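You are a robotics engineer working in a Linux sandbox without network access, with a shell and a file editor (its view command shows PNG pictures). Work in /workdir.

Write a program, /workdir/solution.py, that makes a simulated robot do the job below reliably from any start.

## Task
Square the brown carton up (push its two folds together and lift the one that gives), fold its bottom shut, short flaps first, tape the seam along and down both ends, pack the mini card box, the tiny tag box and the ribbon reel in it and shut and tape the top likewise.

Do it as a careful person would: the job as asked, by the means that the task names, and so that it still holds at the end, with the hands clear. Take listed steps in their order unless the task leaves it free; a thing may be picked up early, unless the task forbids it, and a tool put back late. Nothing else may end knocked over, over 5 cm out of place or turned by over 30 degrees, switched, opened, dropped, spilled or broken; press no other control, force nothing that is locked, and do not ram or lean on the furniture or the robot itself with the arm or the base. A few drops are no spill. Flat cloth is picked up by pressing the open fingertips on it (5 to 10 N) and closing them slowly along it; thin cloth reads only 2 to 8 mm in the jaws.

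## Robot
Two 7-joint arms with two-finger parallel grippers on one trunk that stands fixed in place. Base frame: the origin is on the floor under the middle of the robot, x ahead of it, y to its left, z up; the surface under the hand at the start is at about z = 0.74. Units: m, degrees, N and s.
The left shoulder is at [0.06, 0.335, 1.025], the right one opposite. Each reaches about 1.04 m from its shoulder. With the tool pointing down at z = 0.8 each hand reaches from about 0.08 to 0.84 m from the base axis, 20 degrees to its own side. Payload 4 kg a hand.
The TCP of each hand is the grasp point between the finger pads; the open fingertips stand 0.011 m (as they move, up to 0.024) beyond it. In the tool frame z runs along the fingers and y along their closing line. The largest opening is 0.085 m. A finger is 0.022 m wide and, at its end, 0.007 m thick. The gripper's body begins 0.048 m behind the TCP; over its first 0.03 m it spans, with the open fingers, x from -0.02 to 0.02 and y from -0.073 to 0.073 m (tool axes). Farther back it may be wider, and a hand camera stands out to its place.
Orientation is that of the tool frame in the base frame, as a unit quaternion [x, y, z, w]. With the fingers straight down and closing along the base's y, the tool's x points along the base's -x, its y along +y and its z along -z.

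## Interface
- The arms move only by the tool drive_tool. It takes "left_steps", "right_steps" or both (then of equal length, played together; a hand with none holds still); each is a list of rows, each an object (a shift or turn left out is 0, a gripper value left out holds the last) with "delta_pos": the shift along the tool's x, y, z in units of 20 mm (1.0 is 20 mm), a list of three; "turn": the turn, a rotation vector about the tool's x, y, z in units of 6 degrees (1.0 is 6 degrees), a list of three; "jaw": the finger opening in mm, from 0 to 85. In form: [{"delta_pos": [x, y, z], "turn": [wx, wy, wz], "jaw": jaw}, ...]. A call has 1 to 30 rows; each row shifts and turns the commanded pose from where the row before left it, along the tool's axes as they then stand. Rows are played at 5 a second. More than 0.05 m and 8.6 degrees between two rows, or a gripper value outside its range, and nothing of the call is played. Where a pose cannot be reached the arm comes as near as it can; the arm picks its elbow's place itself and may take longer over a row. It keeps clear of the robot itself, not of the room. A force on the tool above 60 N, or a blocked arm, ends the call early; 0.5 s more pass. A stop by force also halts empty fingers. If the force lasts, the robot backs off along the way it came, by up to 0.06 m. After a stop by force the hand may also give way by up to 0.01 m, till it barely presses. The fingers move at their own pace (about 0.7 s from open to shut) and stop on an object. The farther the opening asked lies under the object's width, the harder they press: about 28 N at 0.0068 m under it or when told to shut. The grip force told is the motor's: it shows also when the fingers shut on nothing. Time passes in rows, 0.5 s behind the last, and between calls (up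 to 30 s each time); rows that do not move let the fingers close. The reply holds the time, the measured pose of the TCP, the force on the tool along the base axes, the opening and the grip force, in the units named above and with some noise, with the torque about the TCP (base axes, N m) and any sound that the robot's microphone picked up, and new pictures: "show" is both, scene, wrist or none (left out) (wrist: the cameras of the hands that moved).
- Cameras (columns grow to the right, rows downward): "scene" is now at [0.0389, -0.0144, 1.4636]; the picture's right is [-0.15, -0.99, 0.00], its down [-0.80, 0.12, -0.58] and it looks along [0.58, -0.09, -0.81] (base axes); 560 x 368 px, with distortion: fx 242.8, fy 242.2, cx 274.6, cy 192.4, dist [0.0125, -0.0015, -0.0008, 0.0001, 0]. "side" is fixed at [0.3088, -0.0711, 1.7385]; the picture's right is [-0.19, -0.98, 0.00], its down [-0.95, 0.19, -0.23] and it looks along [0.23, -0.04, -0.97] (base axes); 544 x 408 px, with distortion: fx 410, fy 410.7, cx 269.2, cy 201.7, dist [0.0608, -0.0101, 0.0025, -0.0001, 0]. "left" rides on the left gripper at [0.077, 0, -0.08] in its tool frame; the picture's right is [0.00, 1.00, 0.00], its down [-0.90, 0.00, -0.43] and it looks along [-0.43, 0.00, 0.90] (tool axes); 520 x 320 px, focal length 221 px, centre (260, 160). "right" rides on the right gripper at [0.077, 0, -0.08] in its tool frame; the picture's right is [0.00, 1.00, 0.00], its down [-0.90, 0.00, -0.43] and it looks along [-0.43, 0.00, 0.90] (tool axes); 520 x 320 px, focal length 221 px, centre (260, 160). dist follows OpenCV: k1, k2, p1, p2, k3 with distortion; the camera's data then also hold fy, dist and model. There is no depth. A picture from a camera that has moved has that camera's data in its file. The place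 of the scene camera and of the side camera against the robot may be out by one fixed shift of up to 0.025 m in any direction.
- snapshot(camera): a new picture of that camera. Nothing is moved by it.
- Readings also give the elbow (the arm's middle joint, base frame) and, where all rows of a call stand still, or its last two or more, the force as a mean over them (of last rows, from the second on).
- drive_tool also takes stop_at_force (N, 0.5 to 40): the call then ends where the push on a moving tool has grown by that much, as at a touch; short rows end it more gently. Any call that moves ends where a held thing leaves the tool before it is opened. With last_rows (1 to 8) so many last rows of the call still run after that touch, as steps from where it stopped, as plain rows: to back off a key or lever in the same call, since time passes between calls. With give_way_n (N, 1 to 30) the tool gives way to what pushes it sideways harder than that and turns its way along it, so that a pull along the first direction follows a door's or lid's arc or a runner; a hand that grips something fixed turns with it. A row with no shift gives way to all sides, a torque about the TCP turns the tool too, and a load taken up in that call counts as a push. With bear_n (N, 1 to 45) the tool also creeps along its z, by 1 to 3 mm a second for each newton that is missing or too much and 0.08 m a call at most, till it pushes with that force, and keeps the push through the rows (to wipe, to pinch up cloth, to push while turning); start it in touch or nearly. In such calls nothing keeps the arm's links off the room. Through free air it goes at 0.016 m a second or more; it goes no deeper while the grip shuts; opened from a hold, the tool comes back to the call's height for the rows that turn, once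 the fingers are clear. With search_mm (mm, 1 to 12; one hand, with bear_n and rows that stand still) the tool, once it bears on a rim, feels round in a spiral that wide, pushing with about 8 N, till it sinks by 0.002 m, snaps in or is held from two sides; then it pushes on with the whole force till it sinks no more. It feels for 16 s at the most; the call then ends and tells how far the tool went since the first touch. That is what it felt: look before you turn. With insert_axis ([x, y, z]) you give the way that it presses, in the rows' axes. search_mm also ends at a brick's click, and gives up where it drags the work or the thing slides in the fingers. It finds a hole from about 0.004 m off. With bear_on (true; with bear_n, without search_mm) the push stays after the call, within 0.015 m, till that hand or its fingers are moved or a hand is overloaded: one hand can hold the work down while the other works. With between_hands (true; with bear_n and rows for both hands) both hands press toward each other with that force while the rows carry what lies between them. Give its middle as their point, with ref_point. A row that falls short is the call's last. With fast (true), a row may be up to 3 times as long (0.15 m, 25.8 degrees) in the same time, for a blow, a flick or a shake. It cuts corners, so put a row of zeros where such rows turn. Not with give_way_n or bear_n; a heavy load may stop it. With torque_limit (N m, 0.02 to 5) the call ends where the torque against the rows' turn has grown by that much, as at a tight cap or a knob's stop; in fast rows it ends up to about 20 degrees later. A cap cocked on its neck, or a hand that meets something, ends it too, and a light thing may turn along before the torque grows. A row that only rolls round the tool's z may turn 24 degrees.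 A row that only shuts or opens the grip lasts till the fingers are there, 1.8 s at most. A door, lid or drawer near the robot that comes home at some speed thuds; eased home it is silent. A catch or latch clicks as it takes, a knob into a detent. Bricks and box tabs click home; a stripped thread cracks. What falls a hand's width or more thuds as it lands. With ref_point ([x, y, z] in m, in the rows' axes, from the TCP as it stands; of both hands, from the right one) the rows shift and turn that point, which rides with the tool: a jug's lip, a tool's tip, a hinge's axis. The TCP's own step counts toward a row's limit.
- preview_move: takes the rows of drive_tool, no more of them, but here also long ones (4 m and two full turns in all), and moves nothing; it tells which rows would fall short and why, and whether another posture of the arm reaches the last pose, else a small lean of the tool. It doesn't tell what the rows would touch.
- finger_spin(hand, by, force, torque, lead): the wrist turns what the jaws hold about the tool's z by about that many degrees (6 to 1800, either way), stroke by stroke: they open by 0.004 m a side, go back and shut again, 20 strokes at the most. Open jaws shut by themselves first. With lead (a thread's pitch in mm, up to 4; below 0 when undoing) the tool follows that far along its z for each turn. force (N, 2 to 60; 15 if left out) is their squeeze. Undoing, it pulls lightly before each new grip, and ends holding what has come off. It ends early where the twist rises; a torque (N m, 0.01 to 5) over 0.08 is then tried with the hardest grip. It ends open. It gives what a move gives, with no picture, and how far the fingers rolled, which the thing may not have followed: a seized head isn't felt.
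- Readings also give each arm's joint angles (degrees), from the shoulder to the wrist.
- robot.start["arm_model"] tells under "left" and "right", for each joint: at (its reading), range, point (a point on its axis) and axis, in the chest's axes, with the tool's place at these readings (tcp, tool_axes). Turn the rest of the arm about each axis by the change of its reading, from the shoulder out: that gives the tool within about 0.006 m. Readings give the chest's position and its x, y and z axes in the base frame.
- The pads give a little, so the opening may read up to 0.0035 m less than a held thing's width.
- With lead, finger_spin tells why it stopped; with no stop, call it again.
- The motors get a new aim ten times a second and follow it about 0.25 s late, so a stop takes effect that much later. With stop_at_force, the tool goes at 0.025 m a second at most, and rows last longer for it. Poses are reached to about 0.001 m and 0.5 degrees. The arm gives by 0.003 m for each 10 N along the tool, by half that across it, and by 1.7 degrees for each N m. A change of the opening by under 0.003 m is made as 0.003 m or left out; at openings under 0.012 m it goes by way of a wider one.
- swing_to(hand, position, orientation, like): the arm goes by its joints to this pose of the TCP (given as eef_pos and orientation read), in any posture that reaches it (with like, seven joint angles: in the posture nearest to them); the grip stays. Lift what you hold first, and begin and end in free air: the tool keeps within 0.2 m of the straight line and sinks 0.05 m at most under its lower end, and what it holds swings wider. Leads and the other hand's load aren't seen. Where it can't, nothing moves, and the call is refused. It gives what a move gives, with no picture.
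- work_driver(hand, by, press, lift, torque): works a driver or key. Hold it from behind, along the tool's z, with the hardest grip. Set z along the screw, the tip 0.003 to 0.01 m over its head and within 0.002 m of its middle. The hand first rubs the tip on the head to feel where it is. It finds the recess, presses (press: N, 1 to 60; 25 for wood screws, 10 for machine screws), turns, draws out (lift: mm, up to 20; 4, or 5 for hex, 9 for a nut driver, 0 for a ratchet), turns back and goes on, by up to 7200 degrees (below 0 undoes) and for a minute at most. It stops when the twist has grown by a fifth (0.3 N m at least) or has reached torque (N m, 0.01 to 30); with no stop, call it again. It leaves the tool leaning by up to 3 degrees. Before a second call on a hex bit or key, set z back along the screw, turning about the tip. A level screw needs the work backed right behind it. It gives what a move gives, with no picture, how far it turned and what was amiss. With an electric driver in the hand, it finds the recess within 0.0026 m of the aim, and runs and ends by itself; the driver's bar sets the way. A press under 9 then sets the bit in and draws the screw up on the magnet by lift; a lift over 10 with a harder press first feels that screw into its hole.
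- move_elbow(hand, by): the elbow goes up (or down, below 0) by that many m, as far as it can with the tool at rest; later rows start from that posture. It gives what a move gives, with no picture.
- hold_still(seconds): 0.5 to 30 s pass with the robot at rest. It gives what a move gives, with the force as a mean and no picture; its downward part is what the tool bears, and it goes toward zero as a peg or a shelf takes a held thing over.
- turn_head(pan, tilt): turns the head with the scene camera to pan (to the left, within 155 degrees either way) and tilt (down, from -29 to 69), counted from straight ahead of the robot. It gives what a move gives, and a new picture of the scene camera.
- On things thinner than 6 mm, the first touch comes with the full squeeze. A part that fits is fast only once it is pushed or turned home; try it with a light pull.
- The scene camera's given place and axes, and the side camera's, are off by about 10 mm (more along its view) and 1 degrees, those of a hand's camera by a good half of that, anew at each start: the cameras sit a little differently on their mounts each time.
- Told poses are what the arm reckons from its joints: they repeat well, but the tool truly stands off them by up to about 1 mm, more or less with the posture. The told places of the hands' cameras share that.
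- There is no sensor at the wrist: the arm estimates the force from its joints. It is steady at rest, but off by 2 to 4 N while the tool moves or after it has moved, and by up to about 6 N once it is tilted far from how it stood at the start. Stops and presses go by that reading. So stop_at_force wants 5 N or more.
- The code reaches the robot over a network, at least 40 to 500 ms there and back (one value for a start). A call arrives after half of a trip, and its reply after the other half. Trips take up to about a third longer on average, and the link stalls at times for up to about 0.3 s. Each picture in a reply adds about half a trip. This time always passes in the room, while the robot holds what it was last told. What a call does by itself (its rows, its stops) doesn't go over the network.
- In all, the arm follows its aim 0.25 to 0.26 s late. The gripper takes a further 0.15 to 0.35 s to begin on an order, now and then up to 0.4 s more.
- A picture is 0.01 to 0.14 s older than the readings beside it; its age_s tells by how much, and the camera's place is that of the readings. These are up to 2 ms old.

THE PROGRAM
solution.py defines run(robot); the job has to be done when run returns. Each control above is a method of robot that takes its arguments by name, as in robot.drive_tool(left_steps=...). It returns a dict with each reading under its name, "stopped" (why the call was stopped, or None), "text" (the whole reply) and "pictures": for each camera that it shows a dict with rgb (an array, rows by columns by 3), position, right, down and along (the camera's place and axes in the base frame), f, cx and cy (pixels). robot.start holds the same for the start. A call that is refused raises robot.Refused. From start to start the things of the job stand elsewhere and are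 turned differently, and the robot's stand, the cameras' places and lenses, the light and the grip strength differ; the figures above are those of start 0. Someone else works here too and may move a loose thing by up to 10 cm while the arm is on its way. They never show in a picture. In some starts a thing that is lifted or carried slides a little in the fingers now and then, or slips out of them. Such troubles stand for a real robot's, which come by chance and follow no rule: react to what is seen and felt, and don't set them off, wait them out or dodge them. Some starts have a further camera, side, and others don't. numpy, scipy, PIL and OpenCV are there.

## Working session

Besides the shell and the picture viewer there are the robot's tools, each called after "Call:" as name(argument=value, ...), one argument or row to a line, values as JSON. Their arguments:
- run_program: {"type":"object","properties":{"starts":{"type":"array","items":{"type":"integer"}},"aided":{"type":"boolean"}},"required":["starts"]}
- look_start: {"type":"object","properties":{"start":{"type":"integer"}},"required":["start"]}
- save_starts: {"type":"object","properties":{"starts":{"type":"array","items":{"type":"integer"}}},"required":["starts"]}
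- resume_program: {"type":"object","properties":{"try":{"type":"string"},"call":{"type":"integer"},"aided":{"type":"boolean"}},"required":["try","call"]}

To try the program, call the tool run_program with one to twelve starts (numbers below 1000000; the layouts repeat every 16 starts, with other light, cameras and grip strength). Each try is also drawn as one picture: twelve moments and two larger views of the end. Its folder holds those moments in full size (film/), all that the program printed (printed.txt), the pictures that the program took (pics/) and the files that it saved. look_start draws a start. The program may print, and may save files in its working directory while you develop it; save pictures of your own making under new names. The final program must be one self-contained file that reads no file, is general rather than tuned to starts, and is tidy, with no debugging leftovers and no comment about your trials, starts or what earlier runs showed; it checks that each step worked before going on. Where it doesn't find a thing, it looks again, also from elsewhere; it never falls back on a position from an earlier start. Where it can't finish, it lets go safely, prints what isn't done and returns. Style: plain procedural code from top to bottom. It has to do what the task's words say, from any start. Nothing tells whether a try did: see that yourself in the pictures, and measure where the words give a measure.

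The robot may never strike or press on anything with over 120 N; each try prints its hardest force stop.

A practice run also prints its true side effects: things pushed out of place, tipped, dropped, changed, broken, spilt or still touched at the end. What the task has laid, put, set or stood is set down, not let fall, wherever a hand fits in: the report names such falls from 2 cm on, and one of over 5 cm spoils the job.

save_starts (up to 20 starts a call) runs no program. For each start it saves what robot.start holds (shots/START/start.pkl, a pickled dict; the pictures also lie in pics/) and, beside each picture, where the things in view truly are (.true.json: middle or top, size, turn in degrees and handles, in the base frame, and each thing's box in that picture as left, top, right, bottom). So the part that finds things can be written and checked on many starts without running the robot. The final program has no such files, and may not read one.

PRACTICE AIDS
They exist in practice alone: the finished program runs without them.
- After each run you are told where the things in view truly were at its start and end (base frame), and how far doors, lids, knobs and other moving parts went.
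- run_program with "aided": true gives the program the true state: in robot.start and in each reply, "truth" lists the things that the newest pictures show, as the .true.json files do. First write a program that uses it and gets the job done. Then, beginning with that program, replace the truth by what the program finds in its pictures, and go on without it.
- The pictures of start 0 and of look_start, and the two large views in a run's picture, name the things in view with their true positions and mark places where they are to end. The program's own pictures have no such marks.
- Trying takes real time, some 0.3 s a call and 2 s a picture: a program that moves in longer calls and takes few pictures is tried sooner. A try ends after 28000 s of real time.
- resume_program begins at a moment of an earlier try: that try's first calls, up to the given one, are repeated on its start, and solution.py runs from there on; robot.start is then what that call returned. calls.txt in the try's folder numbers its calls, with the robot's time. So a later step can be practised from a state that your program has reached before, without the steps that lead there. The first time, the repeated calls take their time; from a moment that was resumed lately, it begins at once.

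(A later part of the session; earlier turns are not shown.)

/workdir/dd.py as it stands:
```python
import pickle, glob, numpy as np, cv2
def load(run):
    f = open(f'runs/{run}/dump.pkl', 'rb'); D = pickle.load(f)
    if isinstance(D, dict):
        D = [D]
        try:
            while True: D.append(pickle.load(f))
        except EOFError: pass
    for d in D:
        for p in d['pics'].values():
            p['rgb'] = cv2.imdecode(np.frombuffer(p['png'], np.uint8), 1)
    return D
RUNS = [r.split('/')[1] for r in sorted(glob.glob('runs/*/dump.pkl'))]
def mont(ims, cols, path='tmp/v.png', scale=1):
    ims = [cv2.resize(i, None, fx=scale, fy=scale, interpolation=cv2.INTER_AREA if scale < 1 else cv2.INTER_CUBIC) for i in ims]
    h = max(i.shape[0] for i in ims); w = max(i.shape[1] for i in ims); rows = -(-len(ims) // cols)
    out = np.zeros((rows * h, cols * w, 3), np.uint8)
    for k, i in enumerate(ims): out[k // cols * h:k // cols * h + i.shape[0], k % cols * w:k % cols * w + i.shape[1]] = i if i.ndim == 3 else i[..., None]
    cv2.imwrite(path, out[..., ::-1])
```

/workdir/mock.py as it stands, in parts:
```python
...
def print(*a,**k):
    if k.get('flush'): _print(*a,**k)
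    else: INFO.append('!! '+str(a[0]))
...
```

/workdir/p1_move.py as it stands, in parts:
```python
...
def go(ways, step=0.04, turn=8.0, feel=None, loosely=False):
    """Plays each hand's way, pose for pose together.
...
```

View /workdir/tmp/v.png

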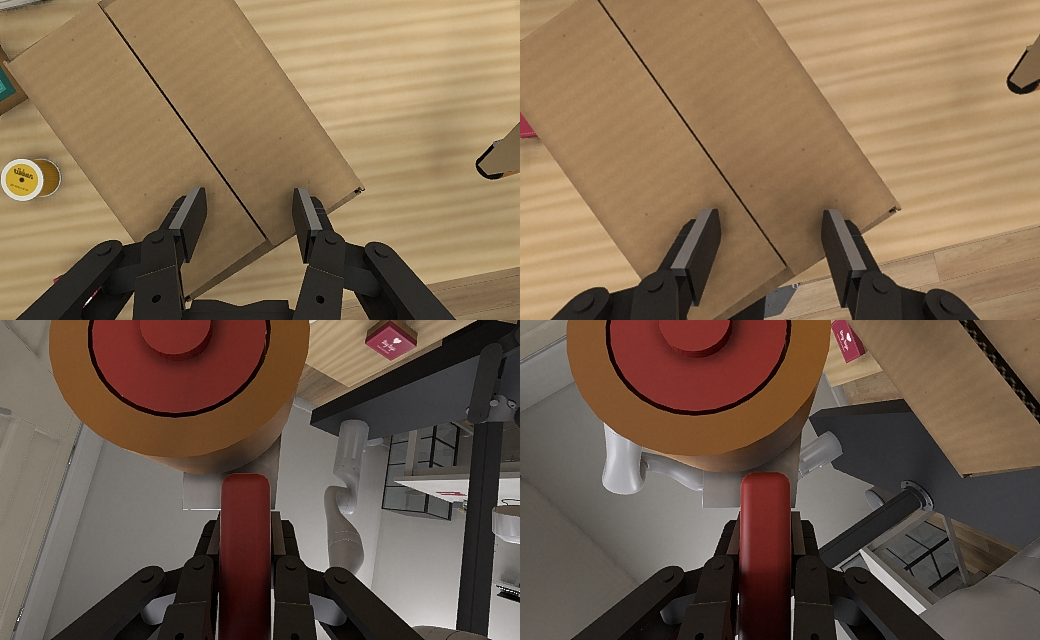

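```bash
cd /workdir && sed -n '215,230p' runs/055_start404/calls.txt | cut -c1-130; grep -E '^ #(21[1-5]|22[89]) ' runs/055_start404/log.txt | sed -E 's/  +/ /g; s/\[ /[/g' | cut -c1-170; python3 - <<'EOF'
from dd import *
for r in ('055_start404','055_start403'):
  for d in load(r):
    if d['tag']=='held' or (d['tag']=='glance' and 'lay_tape' in d['where']): print(r[-3:],d['call'],d['tag'],d['hands']['left'][0].round(4),round(d['hands']['left'][2],1),d['truth']['brown carton']['centre'])
    if d['call']>260: break
EOF
grep -h -E 'gripper_force|grip' runs/055_start404/printed.txt | head -2
```

```text
215 785.5 s drive_tool
216 785.8 s snapshot
217 787.4 s snapshot
218 793.2 s drive_tool
219 796.3 s drive_tool
220 796.6 s snapshot
221 800.1 s drive_tool
222 802.4 s drive_tool
223 803.5 s drive_tool
224 804.5 s drive_tool
225 808.0 s drive_tool
226 811.2 s drive_tool
227 813.4 s drive_tool
228 818.0 s drive_tool
229 819.8 s drive_tool
230 823.4 s drive_tool
 #211 swing lay_tape.lay_tape.reach:388 left [58. 33. -15. 59. 29. 77. -62.] [59. 33. -12. 59. 28. 77. -61.]
 #212 t777 lay_tape.lay_tape.reach:389 l [0.434 -0.239 1.015] e [0 0 1] 0.3 F [2 0 1] T [0. 0.1 0.2] g56.4 q [61 44 -11 53 29 72 -63]
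 #215 t786 lay_tape.lay_tape:1772 l [0.435 -0.24 0.924] e [1 -1 10] 0.5 F [0 2 14] T [0.1 -0.1 0.1] g57.8 q [60 47 -10 64 33 59 -70]
 #228 t818 lay_tape.lay_tape:1790 l [0.525 -0.128 0.934] e [0 -1 -4] 0.4 F [0 1 1] T [0.1 -0.1 0.1] g0.0 q [11 39 -36 100 -8 7 -50]
 #229 t820 lay_tape.lay_tape:1791 l [0.525 -0.127 0.908] e [0 0 -3] 0.3 F [1 0 2] T [0.2 -0.1 0.2] g0.0 q [11 42 -36 102 -7 3 -49]
404 210 held [ 0.4611 -0.0807  1.1021] 85.1 [0.469, -0.146, 0.854]
404 214 glance [ 0.4336 -0.2393  1.0149] 56.4 [0.469, -0.146, 0.854]
404 217 glance [ 0.4348 -0.2404  0.9235] 57.8 [0.47, -0.147, 0.854]
404 220 held [ 0.4352 -0.2408  0.9275] 56.4 [0.471, -0.148, 0.854]
404 233 held [ 0.5477 -0.176   0.9059] 0.0 [0.275, -0.245, 0.854]
403 193 held [ 0.4489 -0.0764  1.1014] 85.3 [0.462, -0.14, 0.854]
403 197 glance [ 0.4203 -0.2319  1.0146] 56.4 [0.462, -0.14, 0.854]
403 200 glance [ 0.4206 -0.2337  0.9228] 57.3 [0.462, -0.14, 0.854]
403 202 held [ 0.421  -0.2332  0.9225] 57.7 [0.462, -0.14, 0.854]
403 214 held [ 0.5395 -0.1744  0.9205] 0.0 [0.458, -0.144, 0.854]
```

```bash
cd /workdir
grep -E '>> (#[0-9]+ (ribbon|drag|tip_over|tape gun|turn_gun)|!!!|again|turned|DROP|END)' runs/055_start407/log.txt | sed -E 's/  +/ /g; s/\[ /[/g; s/^>> //' | cut -c1-105 | awk 'NR>3' | head -48
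```

```text
again s0.42
!!! #168 tape_seam: the tape gun has slipped out of the fingers
#178 tape gun s0.38 m0.91 [0.504 -0.271] y181 r[0. 0.] e [-1 1] 0
#183 tape gun s0.35 m0.74 [0.503 -0.271] y181 r[0. 0.] e [-2 1] 0
#183 turn_gun [0.503 -0.271] 181 [0. 0.]
!!! #185 tape_seam: the fingers met something over the tape gun
#193 tape gun s0.38 m0.93 [0.504 -0.271] y181 r[0. 0.] e [-1 1] -0
#198 tape gun s0.33 m0.79 [0.504 -0.271] y181 r[0. 0.] e [-1 1] -0
#198 turn_gun [0.504 -0.271] 181 [0. 0.]
!!! #201 tape_seam: the fingers met something over the tape gun
#209 tape gun s0.37 m0.94 [0.504 -0.272] y180 r[0. 0.] e [-1 1] 0
#214 tape gun s0.34 m0.80 [0.503 -0.272] y180 r[0. 0.] e [-2 1] -0
#214 turn_gun [0.503 -0.272] 180 [0. 0.]
turned True [0.49 -0.46] 341
#227 tape gun s0.37 m0.69 [0.489 -0.459] y341 r[0. 0.] e [1 0] 0
again s0.40
#293 tape gun s0.39 m0.77 [0.413 -0.48 ] y342 r[0. 0.] e [0 0] 0
#342 drag mini card box [0.454 0.067] [0. 0.] -> [0.438 0.155]
again s0.38
#372 drag tiny tag box [0.327 0.102] [0. 0.] -> [0.417 0.102]
again s0.26
#412 ribbon reel s0.28 m0.83 [0.526 0.161] y0 r[0. 0.] e [0 -1] -0
#412 drag ribbon reel [0.526 0.161] [0. 0.] -> [0.442 0.131]
#418 ribbon reel s0.07 None ?
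#423 ribbon reel s0.10 None ?
#425 ribbon reel s0.08 None ?
#427 ribbon reel s0.11 None ?
#429 ribbon reel s0.16 m0.63 [0.464 0.137] y-0 r[0. 0.] e [1 -5] 0
again s0.05
!!! #431 pack: the ribbon reel has been moved
#446 ribbon reel s0.07 None ?
#453 ribbon reel s0.09 None ?
#455 ribbon reel s0.08 None ?
#457 ribbon reel s0.10 None ?
#459 ribbon reel s0.14 None ?
#461 ribbon reel s0.13 None ?
#463 ribbon reel s0.09 None ?
#465 ribbon reel s0.14 None ?
!!! #465 pack: the ribbon reel is nowhere to be seen
#483 ribbon reel s0.07 None ?
#488 ribbon reel s0.09 None ?
#490 ribbon reel s0.09 None ?
#492 ribbon reel s0.10 None ?
#494 ribbon reel s0.15 m0.63 [0.464 0.137] y-0 r[0. 0.] e [1 -5] 0
again s0.06
!!! #496 pack: the ribbon reel has been moved
#513 ribbon reel s0.08 None ?
#520 ribbon reel s0.08 None ?
```

```bash
cd /workdir && grep -E '^ #(184|185|199|200|201|21[5-9]) ' runs/055_start407/log.txt | sed -E 's/  +/ /g; s/\[ /[/g; s/handy_gun.turn_gun//; s/ t[0-9]+ / /' | cut -c1-140 | head -9; for s in 405 406 407 410; do grep -A14 '>> #[0-9]* drag' runs/055_start$s/log.txt | grep -E '>> #[0-9]+ (drag|mini|tiny|ribbon)' | sed -E 's/  +/ /g; s/\[ /[/g; s/^>> #[0-9]+ //; s/ (card|tag) box| reel//; s/\[0. 0.\]//; s/ e \[.*//; s/ m0\.[0-9]+//' | tr '\n' ';' | cut -c1-420; echo; done; grep -h -E '>> (wall|tab upr)' runs/055_start40[0135]/log.txt | cut -c4-120
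```

```text
 #184 .turn_gun.reach:384 r [0.584 -0.251 0.84 ] e [1 1 -1] 0.2 F [1 -1 -2] T [0.2 0.4 0.2] g42.4 q [-16 54 -48 78 38 70 -35]
 #185 .turn_gun.grip:1535 r [0.581 -0.252 0.812] e [4 0 41] 0.6 F [1 0 -2] T [-0. 0.3 0.2] g42.4 q [-16 56 -46 81 40 65 -36]
 #199 .turn_gun.reach:384 r [0.584 -0.251 0.841] e [-1 2 1] 0.3 F [1 0 -1] T [-0.1 0.1 -0.1] g42.4 q [-15 54 -46 78 37 70 -34]
 #200 .turn_gun.reach.settle:339 r [0.584 -0.254 0.84 ] e [-1 -1 0] 0.2 F [1 1 -2] T [-0. 0.3 0. ] g42.4 q [-15 54 -46 78 37 69 -34]
 #201 .turn_gun.grip:1535 r [0.578 -0.254 0.772] e [0 -1 1] 0.7 F [1 -1 0] T [-0. 0.2 -0. ] g42.4 q [-15 58 -43 83 41 60 -37]
 #215 .turn_gun.reach:384 r [0.583 -0.255 0.839] e [-1 0 -2] 0.3 F [1 0 0] T [0.2 -0. -0. ] g42.4 q [-15 54 -46 78 36 69 -34]
 #216 .turn_gun.reach.settle:339 r [0.585 -0.256 0.842] e [0 0 1] 0.2 F [0 1 -1] T [-0.2 -0.1 0. ] g42.4 q [-15 54 -46 78 36 69 -34]
 #217 .turn_gun.grip:1535 r [0.578 -0.255 0.772] e [0 0 1] 0.5 F [0 0 1] T [-0.1 -0.2 0.2] g42.4 q [-15 58 -43 83 41 60 -38]
 #218 .turn_gun.grip.set_jaws:331 r [0.578 -0.256 0.772] e [0 -1 0] 0.5 F [2 -1 -2] T [-0.2 0.2 0.2] g22.0 q [-15 58 -43 83 40 60 -38]
drag mini [0.574 0.035]  -> [0.489 0.066];mini s0.33 [0.492 0.066] y120 r;drag tiny [0.694 0.056]  -> [0.604 0.056];tiny s0.37 [0.608 0.055] y129 r;drag ribbon [0.376 -0.049]  -> [0.445 0.009];ribbon s0.30 [0.404 -0.039] y0 r;

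drag mini [0.5 0.018]  -> [0.585 0.049];mini s0.37 [0.581 0.048] y145 r;drag tiny [0.38 -0.047]  -> [0.449 0.011];tiny s0.28 [0.448 0.01 ] y51 r;drag ribbon [0.638 -0.084]  -> [0.593 -0.006];ribbon s0.20 [0.632 -0.068] y-2 r;ribbon s0.24 [0.632 -0.069] y-0 r;

drag mini [0.454 0.067]  -> [0.438 0.155];mini s0.40 [0.439 0.153] y16 r;drag tiny [0.327 0.102]  -> [0.417 0.102];tiny s0.33 [0.415 0.101] y166 r;drag ribbon [0.526 0.161]  -> [0.442 0.131];ribbon s0.07 None ?;ribbon s0.10 None ?;ribbon s0.08 None ?;

drag mini [0.457 0.054]  -> [0.526 0.112];mini s0.32 [0.523 0.111] y99 r;drag tiny [0.328 0.035]  -> [0.412 0.066];tiny s0.36 [0.409 0.065] y113 r;drag ribbon [0.628 0.104]  -> [0.538 0.104];ribbon s0.27 [0.605 0.101] y-0 r;ribbon s0.28 [0.606 0.101] y-0 r;

tab upright 0.058
wall -52:rip -44:snap+rip -38:rip -18:rip
wall -12:rip -33:rip -39:snap+rip -46:rip
tab upright 0.058
wall -52:rip -44:snap+rip -38:rip -18:rip
wall -15:rip -35:rip -43:snap+rip -53:rip
tab upright 0.058
wall -52:rip -46:snap+rip -37:rip -17:rip
wall -20:rip -36:rip -43:snap+rip -51:rip
tab upright 0.058
wall -50:rip -45:snap+rip -36:rip -18:rip
wall -15:rip -36:rip -43:snap+rip -51:rip
```

```bash
cd /workdir && ls && wc -l p1_move.py p2a.py p2b.py p3_job.py && cat p1_move.py
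```

```text
box.py
clr.py
dd.py
devarm.py
devdrop.py
devlog.py
devstage.py
devtape.py
devtruth.py
dry.py
dv.py
e1.py
e2.py
e3.py
e4.py
e5.py
e6.py
e7.py
ed.py
ed2.py
flap.py
flip.py
g1.py
g2.py
g3.py
g4.py
g5.py
g6.py
g7.py
g8.py
g9.py
gun0.py
gun1.py
k1.py
k10.py
k11.py
k2.py
k3.py
k4.py
k5.py
k6.py
k7.py
k8.py
k9.py
kin.py
lg.sh
lib0.py
log.txt
m2.py
m3.py
m4.py
m5.py
m6.py
m7.py
mk.sh
mk_all.sh
mock.py
mont.py
off.py
old
p1_move.py
p2_stub.py
p2a.py
p2b.py
p3_job.py
pics
probe.py
rs.py
runs
shots
sl.py
solution.py
sq.py
st.py
start0
summ.py
t1.py
t10.py
t11.py
t12.py
t13.py
t14.py
t2.py
t3.py
t4.py
t5.py
t6.py
t7.py
t8.py
t9.py
tape.py
tape4.py
tmp
tp.py
v1.py
v2.py
v3.py
v4.py
vdev.py
vt.py
x1.py
  428 p1_move.py
  402 p2a.py
  323 p2b.py
  880 p3_job.py
 2033 total
"""Squares a flat carton up, tapes its bottom, packs three things in it and tapes its top.

Units are m, degrees and N, in the robot's base frame. A pose is (position, rotation matrix) and
may carry a finger opening in mm as a third member. A way is a list of poses.
"""
import functools
import itertools

import cv2
import numpy as np
from scipy.spatial.transform import Rotation

TABLE = 0.74
CARTON, GUN, REEL = "brown carton", "tape gun", "ribbon reel"
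LENGTH, WIDTH, HEIGHT, FLAP, CARD, SLOT = 0.19, 0.135, 0.091, 0.068, 0.0035, 0.003
ITEMS = {"mini card box": (0.09, 0.055, 0.032), "tiny tag box": (0.075, 0.05, 0.028), REEL: (0.052, 0.052, 0.026)}

# The gun's axes: along the handle to the nose, toward the roll, and out of its upper side.
GUN_GRIP = np.array([-0.053, -0.017, -0.002])
GUN_ROLL = np.array([0.0353, 0.01, 0.0])
GUN_ROLLER = np.array([0.1415, -0.0505, 0.0])
GUN_BLADE = np.array([0.1305, -0.0245, 0.0])
GUN_DISCS = ((-0.14, -0.017, 0.016), (-0.10, -0.017, 0.02), (-0.06, -0.017, 0.02), (0.037, 0.0075, 0.058),
             (0.10, -0.03, 0.025), (0.14, -0.05, 0.016))  # x, y and radius; together they cover it
HANDLE_WIDTH, HANDLE_THICKNESS, ROLLER_RADIUS = 0.022, 0.034, 0.012
GUN_SLANT = 34  # by so much the nose hangs down in the fingers
TABS = {"inverted": 0.058, "upright": 0.058}  # how far the tape runs down the ends

# How a thing may rest or lean after a fall: rolled about its length, and with its front end down, by so many degrees.
RESTS = {GUN: ((180, -4), (-90, 48.5), (-90, -21.6), (90, -7), (-90, 25), (-45, 0), (45, 0), (-45, 35), (-135, 35), (0, 35)),
         REEL: ((90, 0),), "mini card box": ((90, 0), (0, 90)), "tiny tag box": ((90, 0), (0, 90))}

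ATTEMPTS = 7
HANDS = ("left", "right")
UP = np.array([0.0, 0.0, 1.0])
DOWN = np.diag([-1.0, 1.0, -1.0])
SWING_HEIGHT = 1.09
GRASP_LEAN = 14
ELBOW = {"left": -15, "right": -65}  # joint 3, as it suits the work
LOWEST_ELBOW = 104  # joint 2, beyond which the elbow comes near the table

DIRECTIONS = 12  # of the lines that are told apart in a picture
CELL = 0.004
GRID = np.dstack(np.meshgrid(np.arange(0.12, 0.92, CELL), np.arange(-1.0, 0.5, CELL), TABLE, indexing="ij"))
# The lowest and highest brightness, red over green and green over blue, as logarithms against the table's wood.
COLOURS = {"card": ((-0.6, -0.02, -0.04), (-0.13, 0.17, 0.2)),
           "white": ((-0.35, -0.3, -0.6), (9, 0.0, -0.12)),
           "teal": ((-9, -9, -0.7), (9, -0.3, 0.1)),
           "crimson": ((-9, 0.08, -9), (9, 9, -0.24)),
           "red": ((-9, 0.3, -0.3), (9, 9, 0.1)),
           "orange": ((-9, 0.08, 0.05), (9, 0.45, 9)),
           "yellow": ((-0.8, -0.15, 0.15), (9, 0.11, 9))}

state = {}


class Trouble(Exception):
    """A move or a look went wrong; the step may be tried again."""


# ---------------------------------------------------------------- geometry

def vec(*numbers):
    return np.array(numbers, float)


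def at_height(point, z):
    return vec(point[0], point[1], z)


def unit(v):
    return v / np.linalg.norm(v)


def about(axis, angle):
    return Rotation.from_rotvec(unit(np.asarray(axis, float)) * np.radians(angle)).as_matrix()


def yawed(angle):
    return about(UP, angle)


def pitched(angle):
    return about((0, 1, 0), angle)


def heading(angle):
    return vec(cos(angle), sin(angle), 0)


def sin(angle):
    return np.sin(np.radians(angle))


def cos(angle):
    return np.cos(np.radians(angle))


def wrapped(angle, period=360):
    return (angle + period / 2) % period - period / 2


def angle_between(first, second):
    return np.degrees(Rotation.from_matrix(first.T @ second).magnitude())


def same_place(a, b, shift, turn, period=360):
    return np.linalg.norm(a["centre"] - b["centre"]) < shift and abs(wrapped(a["yaw"] - b["yaw"], period)) < turn


def between(a, b, share):
    turn = Rotation.from_matrix(a[1].T @ b[1]).as_rotvec()
    return (a[0] + (b[0] - a[0]) * share, a[1] @ Rotation.from_rotvec(turn * share).as_matrix(), *b[2:])


def rows_needed(a, b, step, turn):
    return max(1, int(np.ceil(max(np.linalg.norm(b[0] - a[0]) / step, angle_between(a[1], b[1]) / turn) - 1e-6)))


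def in_steps(way, step, turn):
    """The poses along a way behind its first, no farther apart than a step and a turn."""
    counts = [rows_needed(a, b, step, turn) for a, b in zip(way, way[1:])]
    return [between(a, b, (i + 1) / count) for a, b, count in zip(way, way[1:], counts) for i in range(count)]


def shifted(pose, by):
    return (pose[0] + by, *pose[1:])


def hand_axes(camera_side, lean_side=None, lean=0):
    """Fingers down, the camera toward camera_side, then the wrist leaning toward lean_side."""
    upright = np.column_stack([camera_side, np.cross(-UP, camera_side), -UP])
    return upright if lean_side is None else about(np.cross(UP, lean_side), lean) @ upright


def tip_length(gap):
    """How far the fingertips stand beyond the TCP at an opening in mm."""
    return 0.011 + 0.0533 * (np.sqrt(1 - ((gap / 2000 - 0.005) / 0.057) ** 2) - 0.753)


def touching(point, normal, axes, gap=0):
    """The pose in which the fingertips' foremost edge lies at a point of a face."""
    edge = -np.clip(axes[:, :2].T @ normal / 0.15, -1, 1) * (0.010, gap / 2000 + 0.006)
    return point - axes[:, :2] @ edge - axes[:, 2] * (tip_length(gap) - 0.001), axes, gap


# ---------------------------------------------------------------- the arms' model

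def load_arms(start):
    chest = vec(*start["chest position"])
    state["arms"] = {}
    for hand, arm in start["arm_model"].items():
        limits = np.array(arm["range"], float)
        state["arms"][hand] = {
            "at": vec(*arm["at"]), "low": limits[:, 0], "high": limits[:, 1],
            "axes": [unit(vec(*axis)) for axis in arm["axis"]], "points": np.array(arm["point"]) + chest,
            "tcp": arm["tcp"] + chest, "tool": Rotation.from_matrix(np.array(arm["tool_axes"]).T).as_matrix()}


def shoulder(hand):
    return state["arms"][hand]["points"][1]


def forward(hand, joints):
    """The tool's position and axes, and each joint's point and axis."""
    arm = state["arms"][hand]
    turns = Rotation.from_rotvec(arm["axes"] * np.radians(joints - arm["at"])[:, None]).as_matrix()
    rotation, offset, points, axes = np.eye(3), np.zeros(3), [], []
    for axis, point, turn in zip(arm["axes"], arm["points"], turns):
        points.append(rotation @ point + offset)
        axes.append(rotation @ axis)
        offset = offset + rotation @ (point - turn @ point)
        rotation = rotation @ turn
    return rotation @ arm["tcp"] + offset, rotation @ arm["tool"], np.array(points), np.array(axes)


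def inverse(hand, pose, joints, easing=0):
    """The joint angles nearest to the given ones that reach a pose, or None.

    The first rounds, so many as easing tells, also draw the joints from their limits and set the elbow.
    """
    arm = state["arms"][hand]
    middle, half = (arm["low"] + arm["high"]) / 2, (arm["high"] - arm["low"]) / 2
    for count in range(easing + 10):
        tcp, tool, points, axes = forward(hand, joints)
        error = np.r_[pose[0] - tcp, 0.3 * Rotation.from_matrix(pose[1] @ tool.T).as_rotvec()]
        jacobian = np.vstack([np.cross(axes, tcp - points).T, 0.3 * axes.T])
        solver = jacobian.T @ np.linalg.inv(jacobian @ jacobian.T + 1e-4 * np.eye(6))
        change = solver @ error
        if count < easing:
            comfort = -30 * ((joints - middle) / half) ** 7 / half
            comfort[2] -= 0.01 * (joints[2] - ELBOW[hand])
            change += (np.eye(7) - solver @ jacobian) @ comfort
        elif np.linalg.norm(error) < 5e-4:
            break
        change *= 0.4 / max(0.4, np.abs(change).max())
        joints = np.clip(joints + np.degrees(change), arm["low"], arm["high"])
    return joints if np.linalg.norm(error) < 0.002 else None


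def follow(hand, joints, way):
    """The least leeway of any joint along a way (-1: it can't be followed) and the last posture.

    A joint that has to whirl round, as near a straight wrist, counts as having little.
    """
    arm, margin = state["arms"][hand], 90
    for pose in in_steps(way, 0.04, 10):
        before, joints = joints, inverse(hand, pose, joints)
        if joints is None or joints[1] > LOWEST_ELBOW:
            return -1, None
        margin = min(margin, (joints - arm["low"]).min(), (arm["high"] - joints).min(), 300 / (1 + np.abs(joints - before).max()))
    return margin, joints


def merit(hand, joints, approach, way):
    """How well a posture suits an approach and the way behind it; below 0 it doesn't do."""
    margin, joints = follow(hand, joints, approach)
    if margin >= 0:
        margin = min(margin, follow(hand, joints, way)[0])
    if margin < 8:
        return margin
    return min(margin, 16) + 8 * (joints[5] > 0) + np.clip(12 - 0.4 * abs(joints[2] - ELBOW[hand]), 0, 8)


def postures(hand, pose):
    """The distinct elbow-up postures that reach a pose."""
    found = []
    for wrist, roll in itertools.product(((10, 70), (-90, 60), (90, 60), (100, -60), (-100, -60)), (-110, 0, 110)):
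        joints = inverse(hand, pose, vec(0 if hand == "left" else -20, 45, ELBOW[hand], 90, *wrist, roll), 24)
        if (joints is not None and joints[1] > -25 and abs(joints[2] - ELBOW[hand]) < 60
                and all(np.abs(joints - other).max() > 40 for other in found)):
            found.append(joints)
    return found


# ---------------------------------------------------------------- moving

def note(reply):
    state["readings"].update(reply)
    state["sounds"] += "".join(line for line in reply["text"].splitlines() if line.startswith("heard"))
    return reply


def reading(hand, name):
    return np.array(state["readings"][f"{hand}_{name}"], float)


def measured(hand):
    return reading(hand, "eef_pos"), Rotation.from_quat(reading(hand, "orientation")).as_matrix()


def aimed(hand):
    return state["aim"][hand]


def gap(hand):
    return 1000 * float(reading(hand, "finger_gap"))


def check_loads():
    for hand, (name, width) in list(state["loads"].items()):
        if gap(hand) < width - 2:
            del state["loads"][hand]
            raise Trouble(f"the {name} has slipped out of the fingers")


def wait(seconds):
    while seconds > 0:
        note(state["robot"].hold_still(seconds=max(0.5, min(30, seconds))))
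        seconds -= 30
    check_loads()


def heard(sound):
    return sound in state["sounds"]


def row(a, b):
    step = {"delta_pos": (a[1].T @ (b[0] - a[0]) / 0.02).tolist(),
            "turn": (np.degrees(Rotation.from_matrix(a[1].T @ b[1]).as_rotvec()) / 6).tolist()}
    if len(b) > 2:
        step["jaw"] = float(b[2])
    return step


def go(ways, step=0.04, turn=8.0, feel=None, loosely=False):
    """Plays each hand's way, pose for pose together.

    With feel (N) it ends at a touch, and loosely it ends where an arm falls short; it then returns True.
    """
    options, state["sounds"] = {"stop_at_force": feel} if feel else {}, ""
    while all(ways.values()):
        legs = {hand: list(zip([aimed(hand)] + way, way)) for hand, way in ways.items()}
        counts = np.max([[rows_needed(a, b, step, turn) for a, b in leg] for leg in legs.values()], axis=0)
        ways = {hand: [between(a, b, (i + 1) / n) for (a, b), n in zip(leg, counts) for i in range(n)]
                for hand, leg in legs.items()}
        played = min(30, int(counts.sum()))
        rows = {f"{hand}_steps": [row(a, b) for a, b in zip([aimed(hand)] + way, way[:played])]
                for hand, way in ways.items()}
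        reply = note(state["robot"].drive_tool(**rows, **options))
        stopped = reply["stopped"] or ""
        short = [hand for hand, way in ways.items() if fell_short(hand, way[played - 1], reply)]
        state["aim"].update({hand: way[played - 1][:2] for hand, way in ways.items()})
        state["aim"].update({hand: measured(hand) for hand in (HANDS if stopped else ways if short else ())})
        check_loads()
        if "left the tool" in stopped:
            played = int(stopped.split("row ")[1].split()[0].strip(":,")) - 1
        elif (stopped and feel) or (short and loosely and not stopped):
            return True
        elif stopped or short:
            raise Trouble(stopped or f"the {short[0]} arm fell short")
        ways = {hand: way[played:] for hand, way in ways.items()}
    return False


def fell_short(hand, pose, reply):
    position, axes = measured(hand)
    return np.linalg.norm(position - pose[0]) > 0.025 or angle_between(axes, pose[1]) > 7


def move(hand, *way, **options):
    return go({hand: list(way)}, **options)


def move_both(pose_of, stations, **options):
    """Moves both hands through pose_of(hand, *station) for each station."""
    return go({hand: [pose_of(hand, *station) for station in stations] for hand in HANDS}, **options)


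def set_jaws(hand, opening):
    move(hand, (*aimed(hand), opening))


def settle(hand):
    """In free air: makes up for what the hand stands off its aim, as it does after a stop."""
    goal, (position, axes) = aimed(hand), measured(hand)
    if np.linalg.norm(position - goal[0]) > 0.0015 or angle_between(axes, goal[1]) > 0.7:
        state["aim"][hand] = position, axes
        move(hand, goal)


def wrench(hand):
    return np.r_[reading(hand, "force"), reading(hand, "ft_torque")]


def push_at(hand, point, normal, unloaded):
    """How hard the hand, or what it holds, bears on a face at a point."""
    noise = np.repeat((1.2, 0.12), 3)
    pattern = np.r_[normal, np.cross(point - measured(hand)[0], normal)] / noise
    return pattern @ ((wrench(hand) - unloaded) / noise) / (pattern @ pattern)


def raised(hand, pose, height=SWING_HEIGHT):
    """A pose above all that stands on the table, drawn toward the shoulder where the reach asks for it."""
    position = at_height(pose[0], max(pose[0][2], height))
    wrist = position - 0.31 * pose[1][:, 2] - shoulder(hand)
    span = np.hypot(*wrist[:2])
    room = np.sqrt(max(0.645 ** 2 - wrist[2] ** 2, 0.06))
    return (position + at_height(wrist, 0) * (np.clip(span, 0.24, room) / span - 1), *pose[1:])


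def direct_way(hand, pose, height):
    return [raised(hand, aimed(hand), height), raised(hand, pose, height), pose]


def best_posture(hand, way, height=SWING_HEIGHT):
    """The merit of the posture that suits a way best, and that posture (None: the arm goes on as it stands)."""
    joints, arrive = reading(hand, "joint angles"), raised(hand, way[0])
    direct = merit(hand, joints, [aimed(hand), *direct_way(hand, way[0], height)], way)
    options = [(direct + 3 * (direct >= 0), direct, None)]
    if direct < 28:
        for posture in postures(hand, arrive):
            worth = merit(hand, posture, [arrive, way[0]], way)
            options.append((worth - 0.002 * np.abs(posture - joints).sum() * (worth > 2), worth, posture))
    return max(options, key=lambda option: option[0])[1:]


def reach(hand, way, height=SWING_HEIGHT):
    """Brings the hand from above to the way's first pose, in a posture from which it can follow the rest."""
    worth, posture = best_posture(hand, way, height)
    if worth < 0:
        raise Trouble(f"the {hand} arm can't reach its work")
    if posture is None:
        move(hand, *direct_way(hand, way[0], height))
    else:
        if aimed(hand)[0][2] < SWING_HEIGHT - 0.01:
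            move(hand, raised(hand, aimed(hand)), loosely=True)
        swing(hand, raised(hand, way[0]), posture)
        move(hand, way[0])
    settle(hand)


def first_in_reach(hand, options):
    """Of some options (cost, way, ...), the cheapest whose way the arm can follow, or None."""
    return next((option for option in sorted(options, key=lambda option: option[0]) if best_posture(hand, option[1])[0] > 4), None)


def swing(hand, pose, posture):
    """Changes the arm's posture on the way to a pose; the wrist is flipped in stages that keep the hand high."""
    joints = reading(hand, "joint angles")
    flips = abs(posture[4] - joints[4]) > 90
    stages = [joints + (posture - joints) * share for share in (0.33, 0.67) if flips]
    for stage in stages:
        while forward(hand, stage)[0][2] < SWING_HEIGHT - 0.02:
            stage[1] -= 2
    for like, goal in zip(stages + [posture], [forward(hand, stage) for stage in stages] + [pose]):
        reply = note(state["robot"].swing_to(hand=hand, position=goal[0].tolist(), like=like.tolist(),
                                             orientation=Rotation.from_matrix(goal[1]).as_quat().tolist()))
        state["aim"][hand] = measured(hand) if reply["stopped"] else goal[:2]
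        check_loads()
        if reply["stopped"]:
            raise Trouble(reply["stopped"])


def park(hand):
    """Takes the hand to its own side, out of the scene camera's view of the table."""
    if hand == "left":
        reach(hand, [(vec(0.36, 0.30, SWING_HEIGHT), yawed(135) @ DOWN)])
    else:
        reach(hand, [(vec(0.36, -0.60, SWING_HEIGHT), yawed(180) @ DOWN)])


def viewpoint(hand, target, distance, turn=0):
    """A pose that points at a target from above; the camera faces away from the shoulder, then turns."""
    outward = at_height(target - shoulder(hand), 0)
    lean = np.clip(130 * (np.linalg.norm(outward) - 0.40), -15, 32)
    axes = hand_axes(yawed(turn) @ unit(outward), -unit(outward), lean)
    return target - distance * axes[:, 2], axes, 85
```

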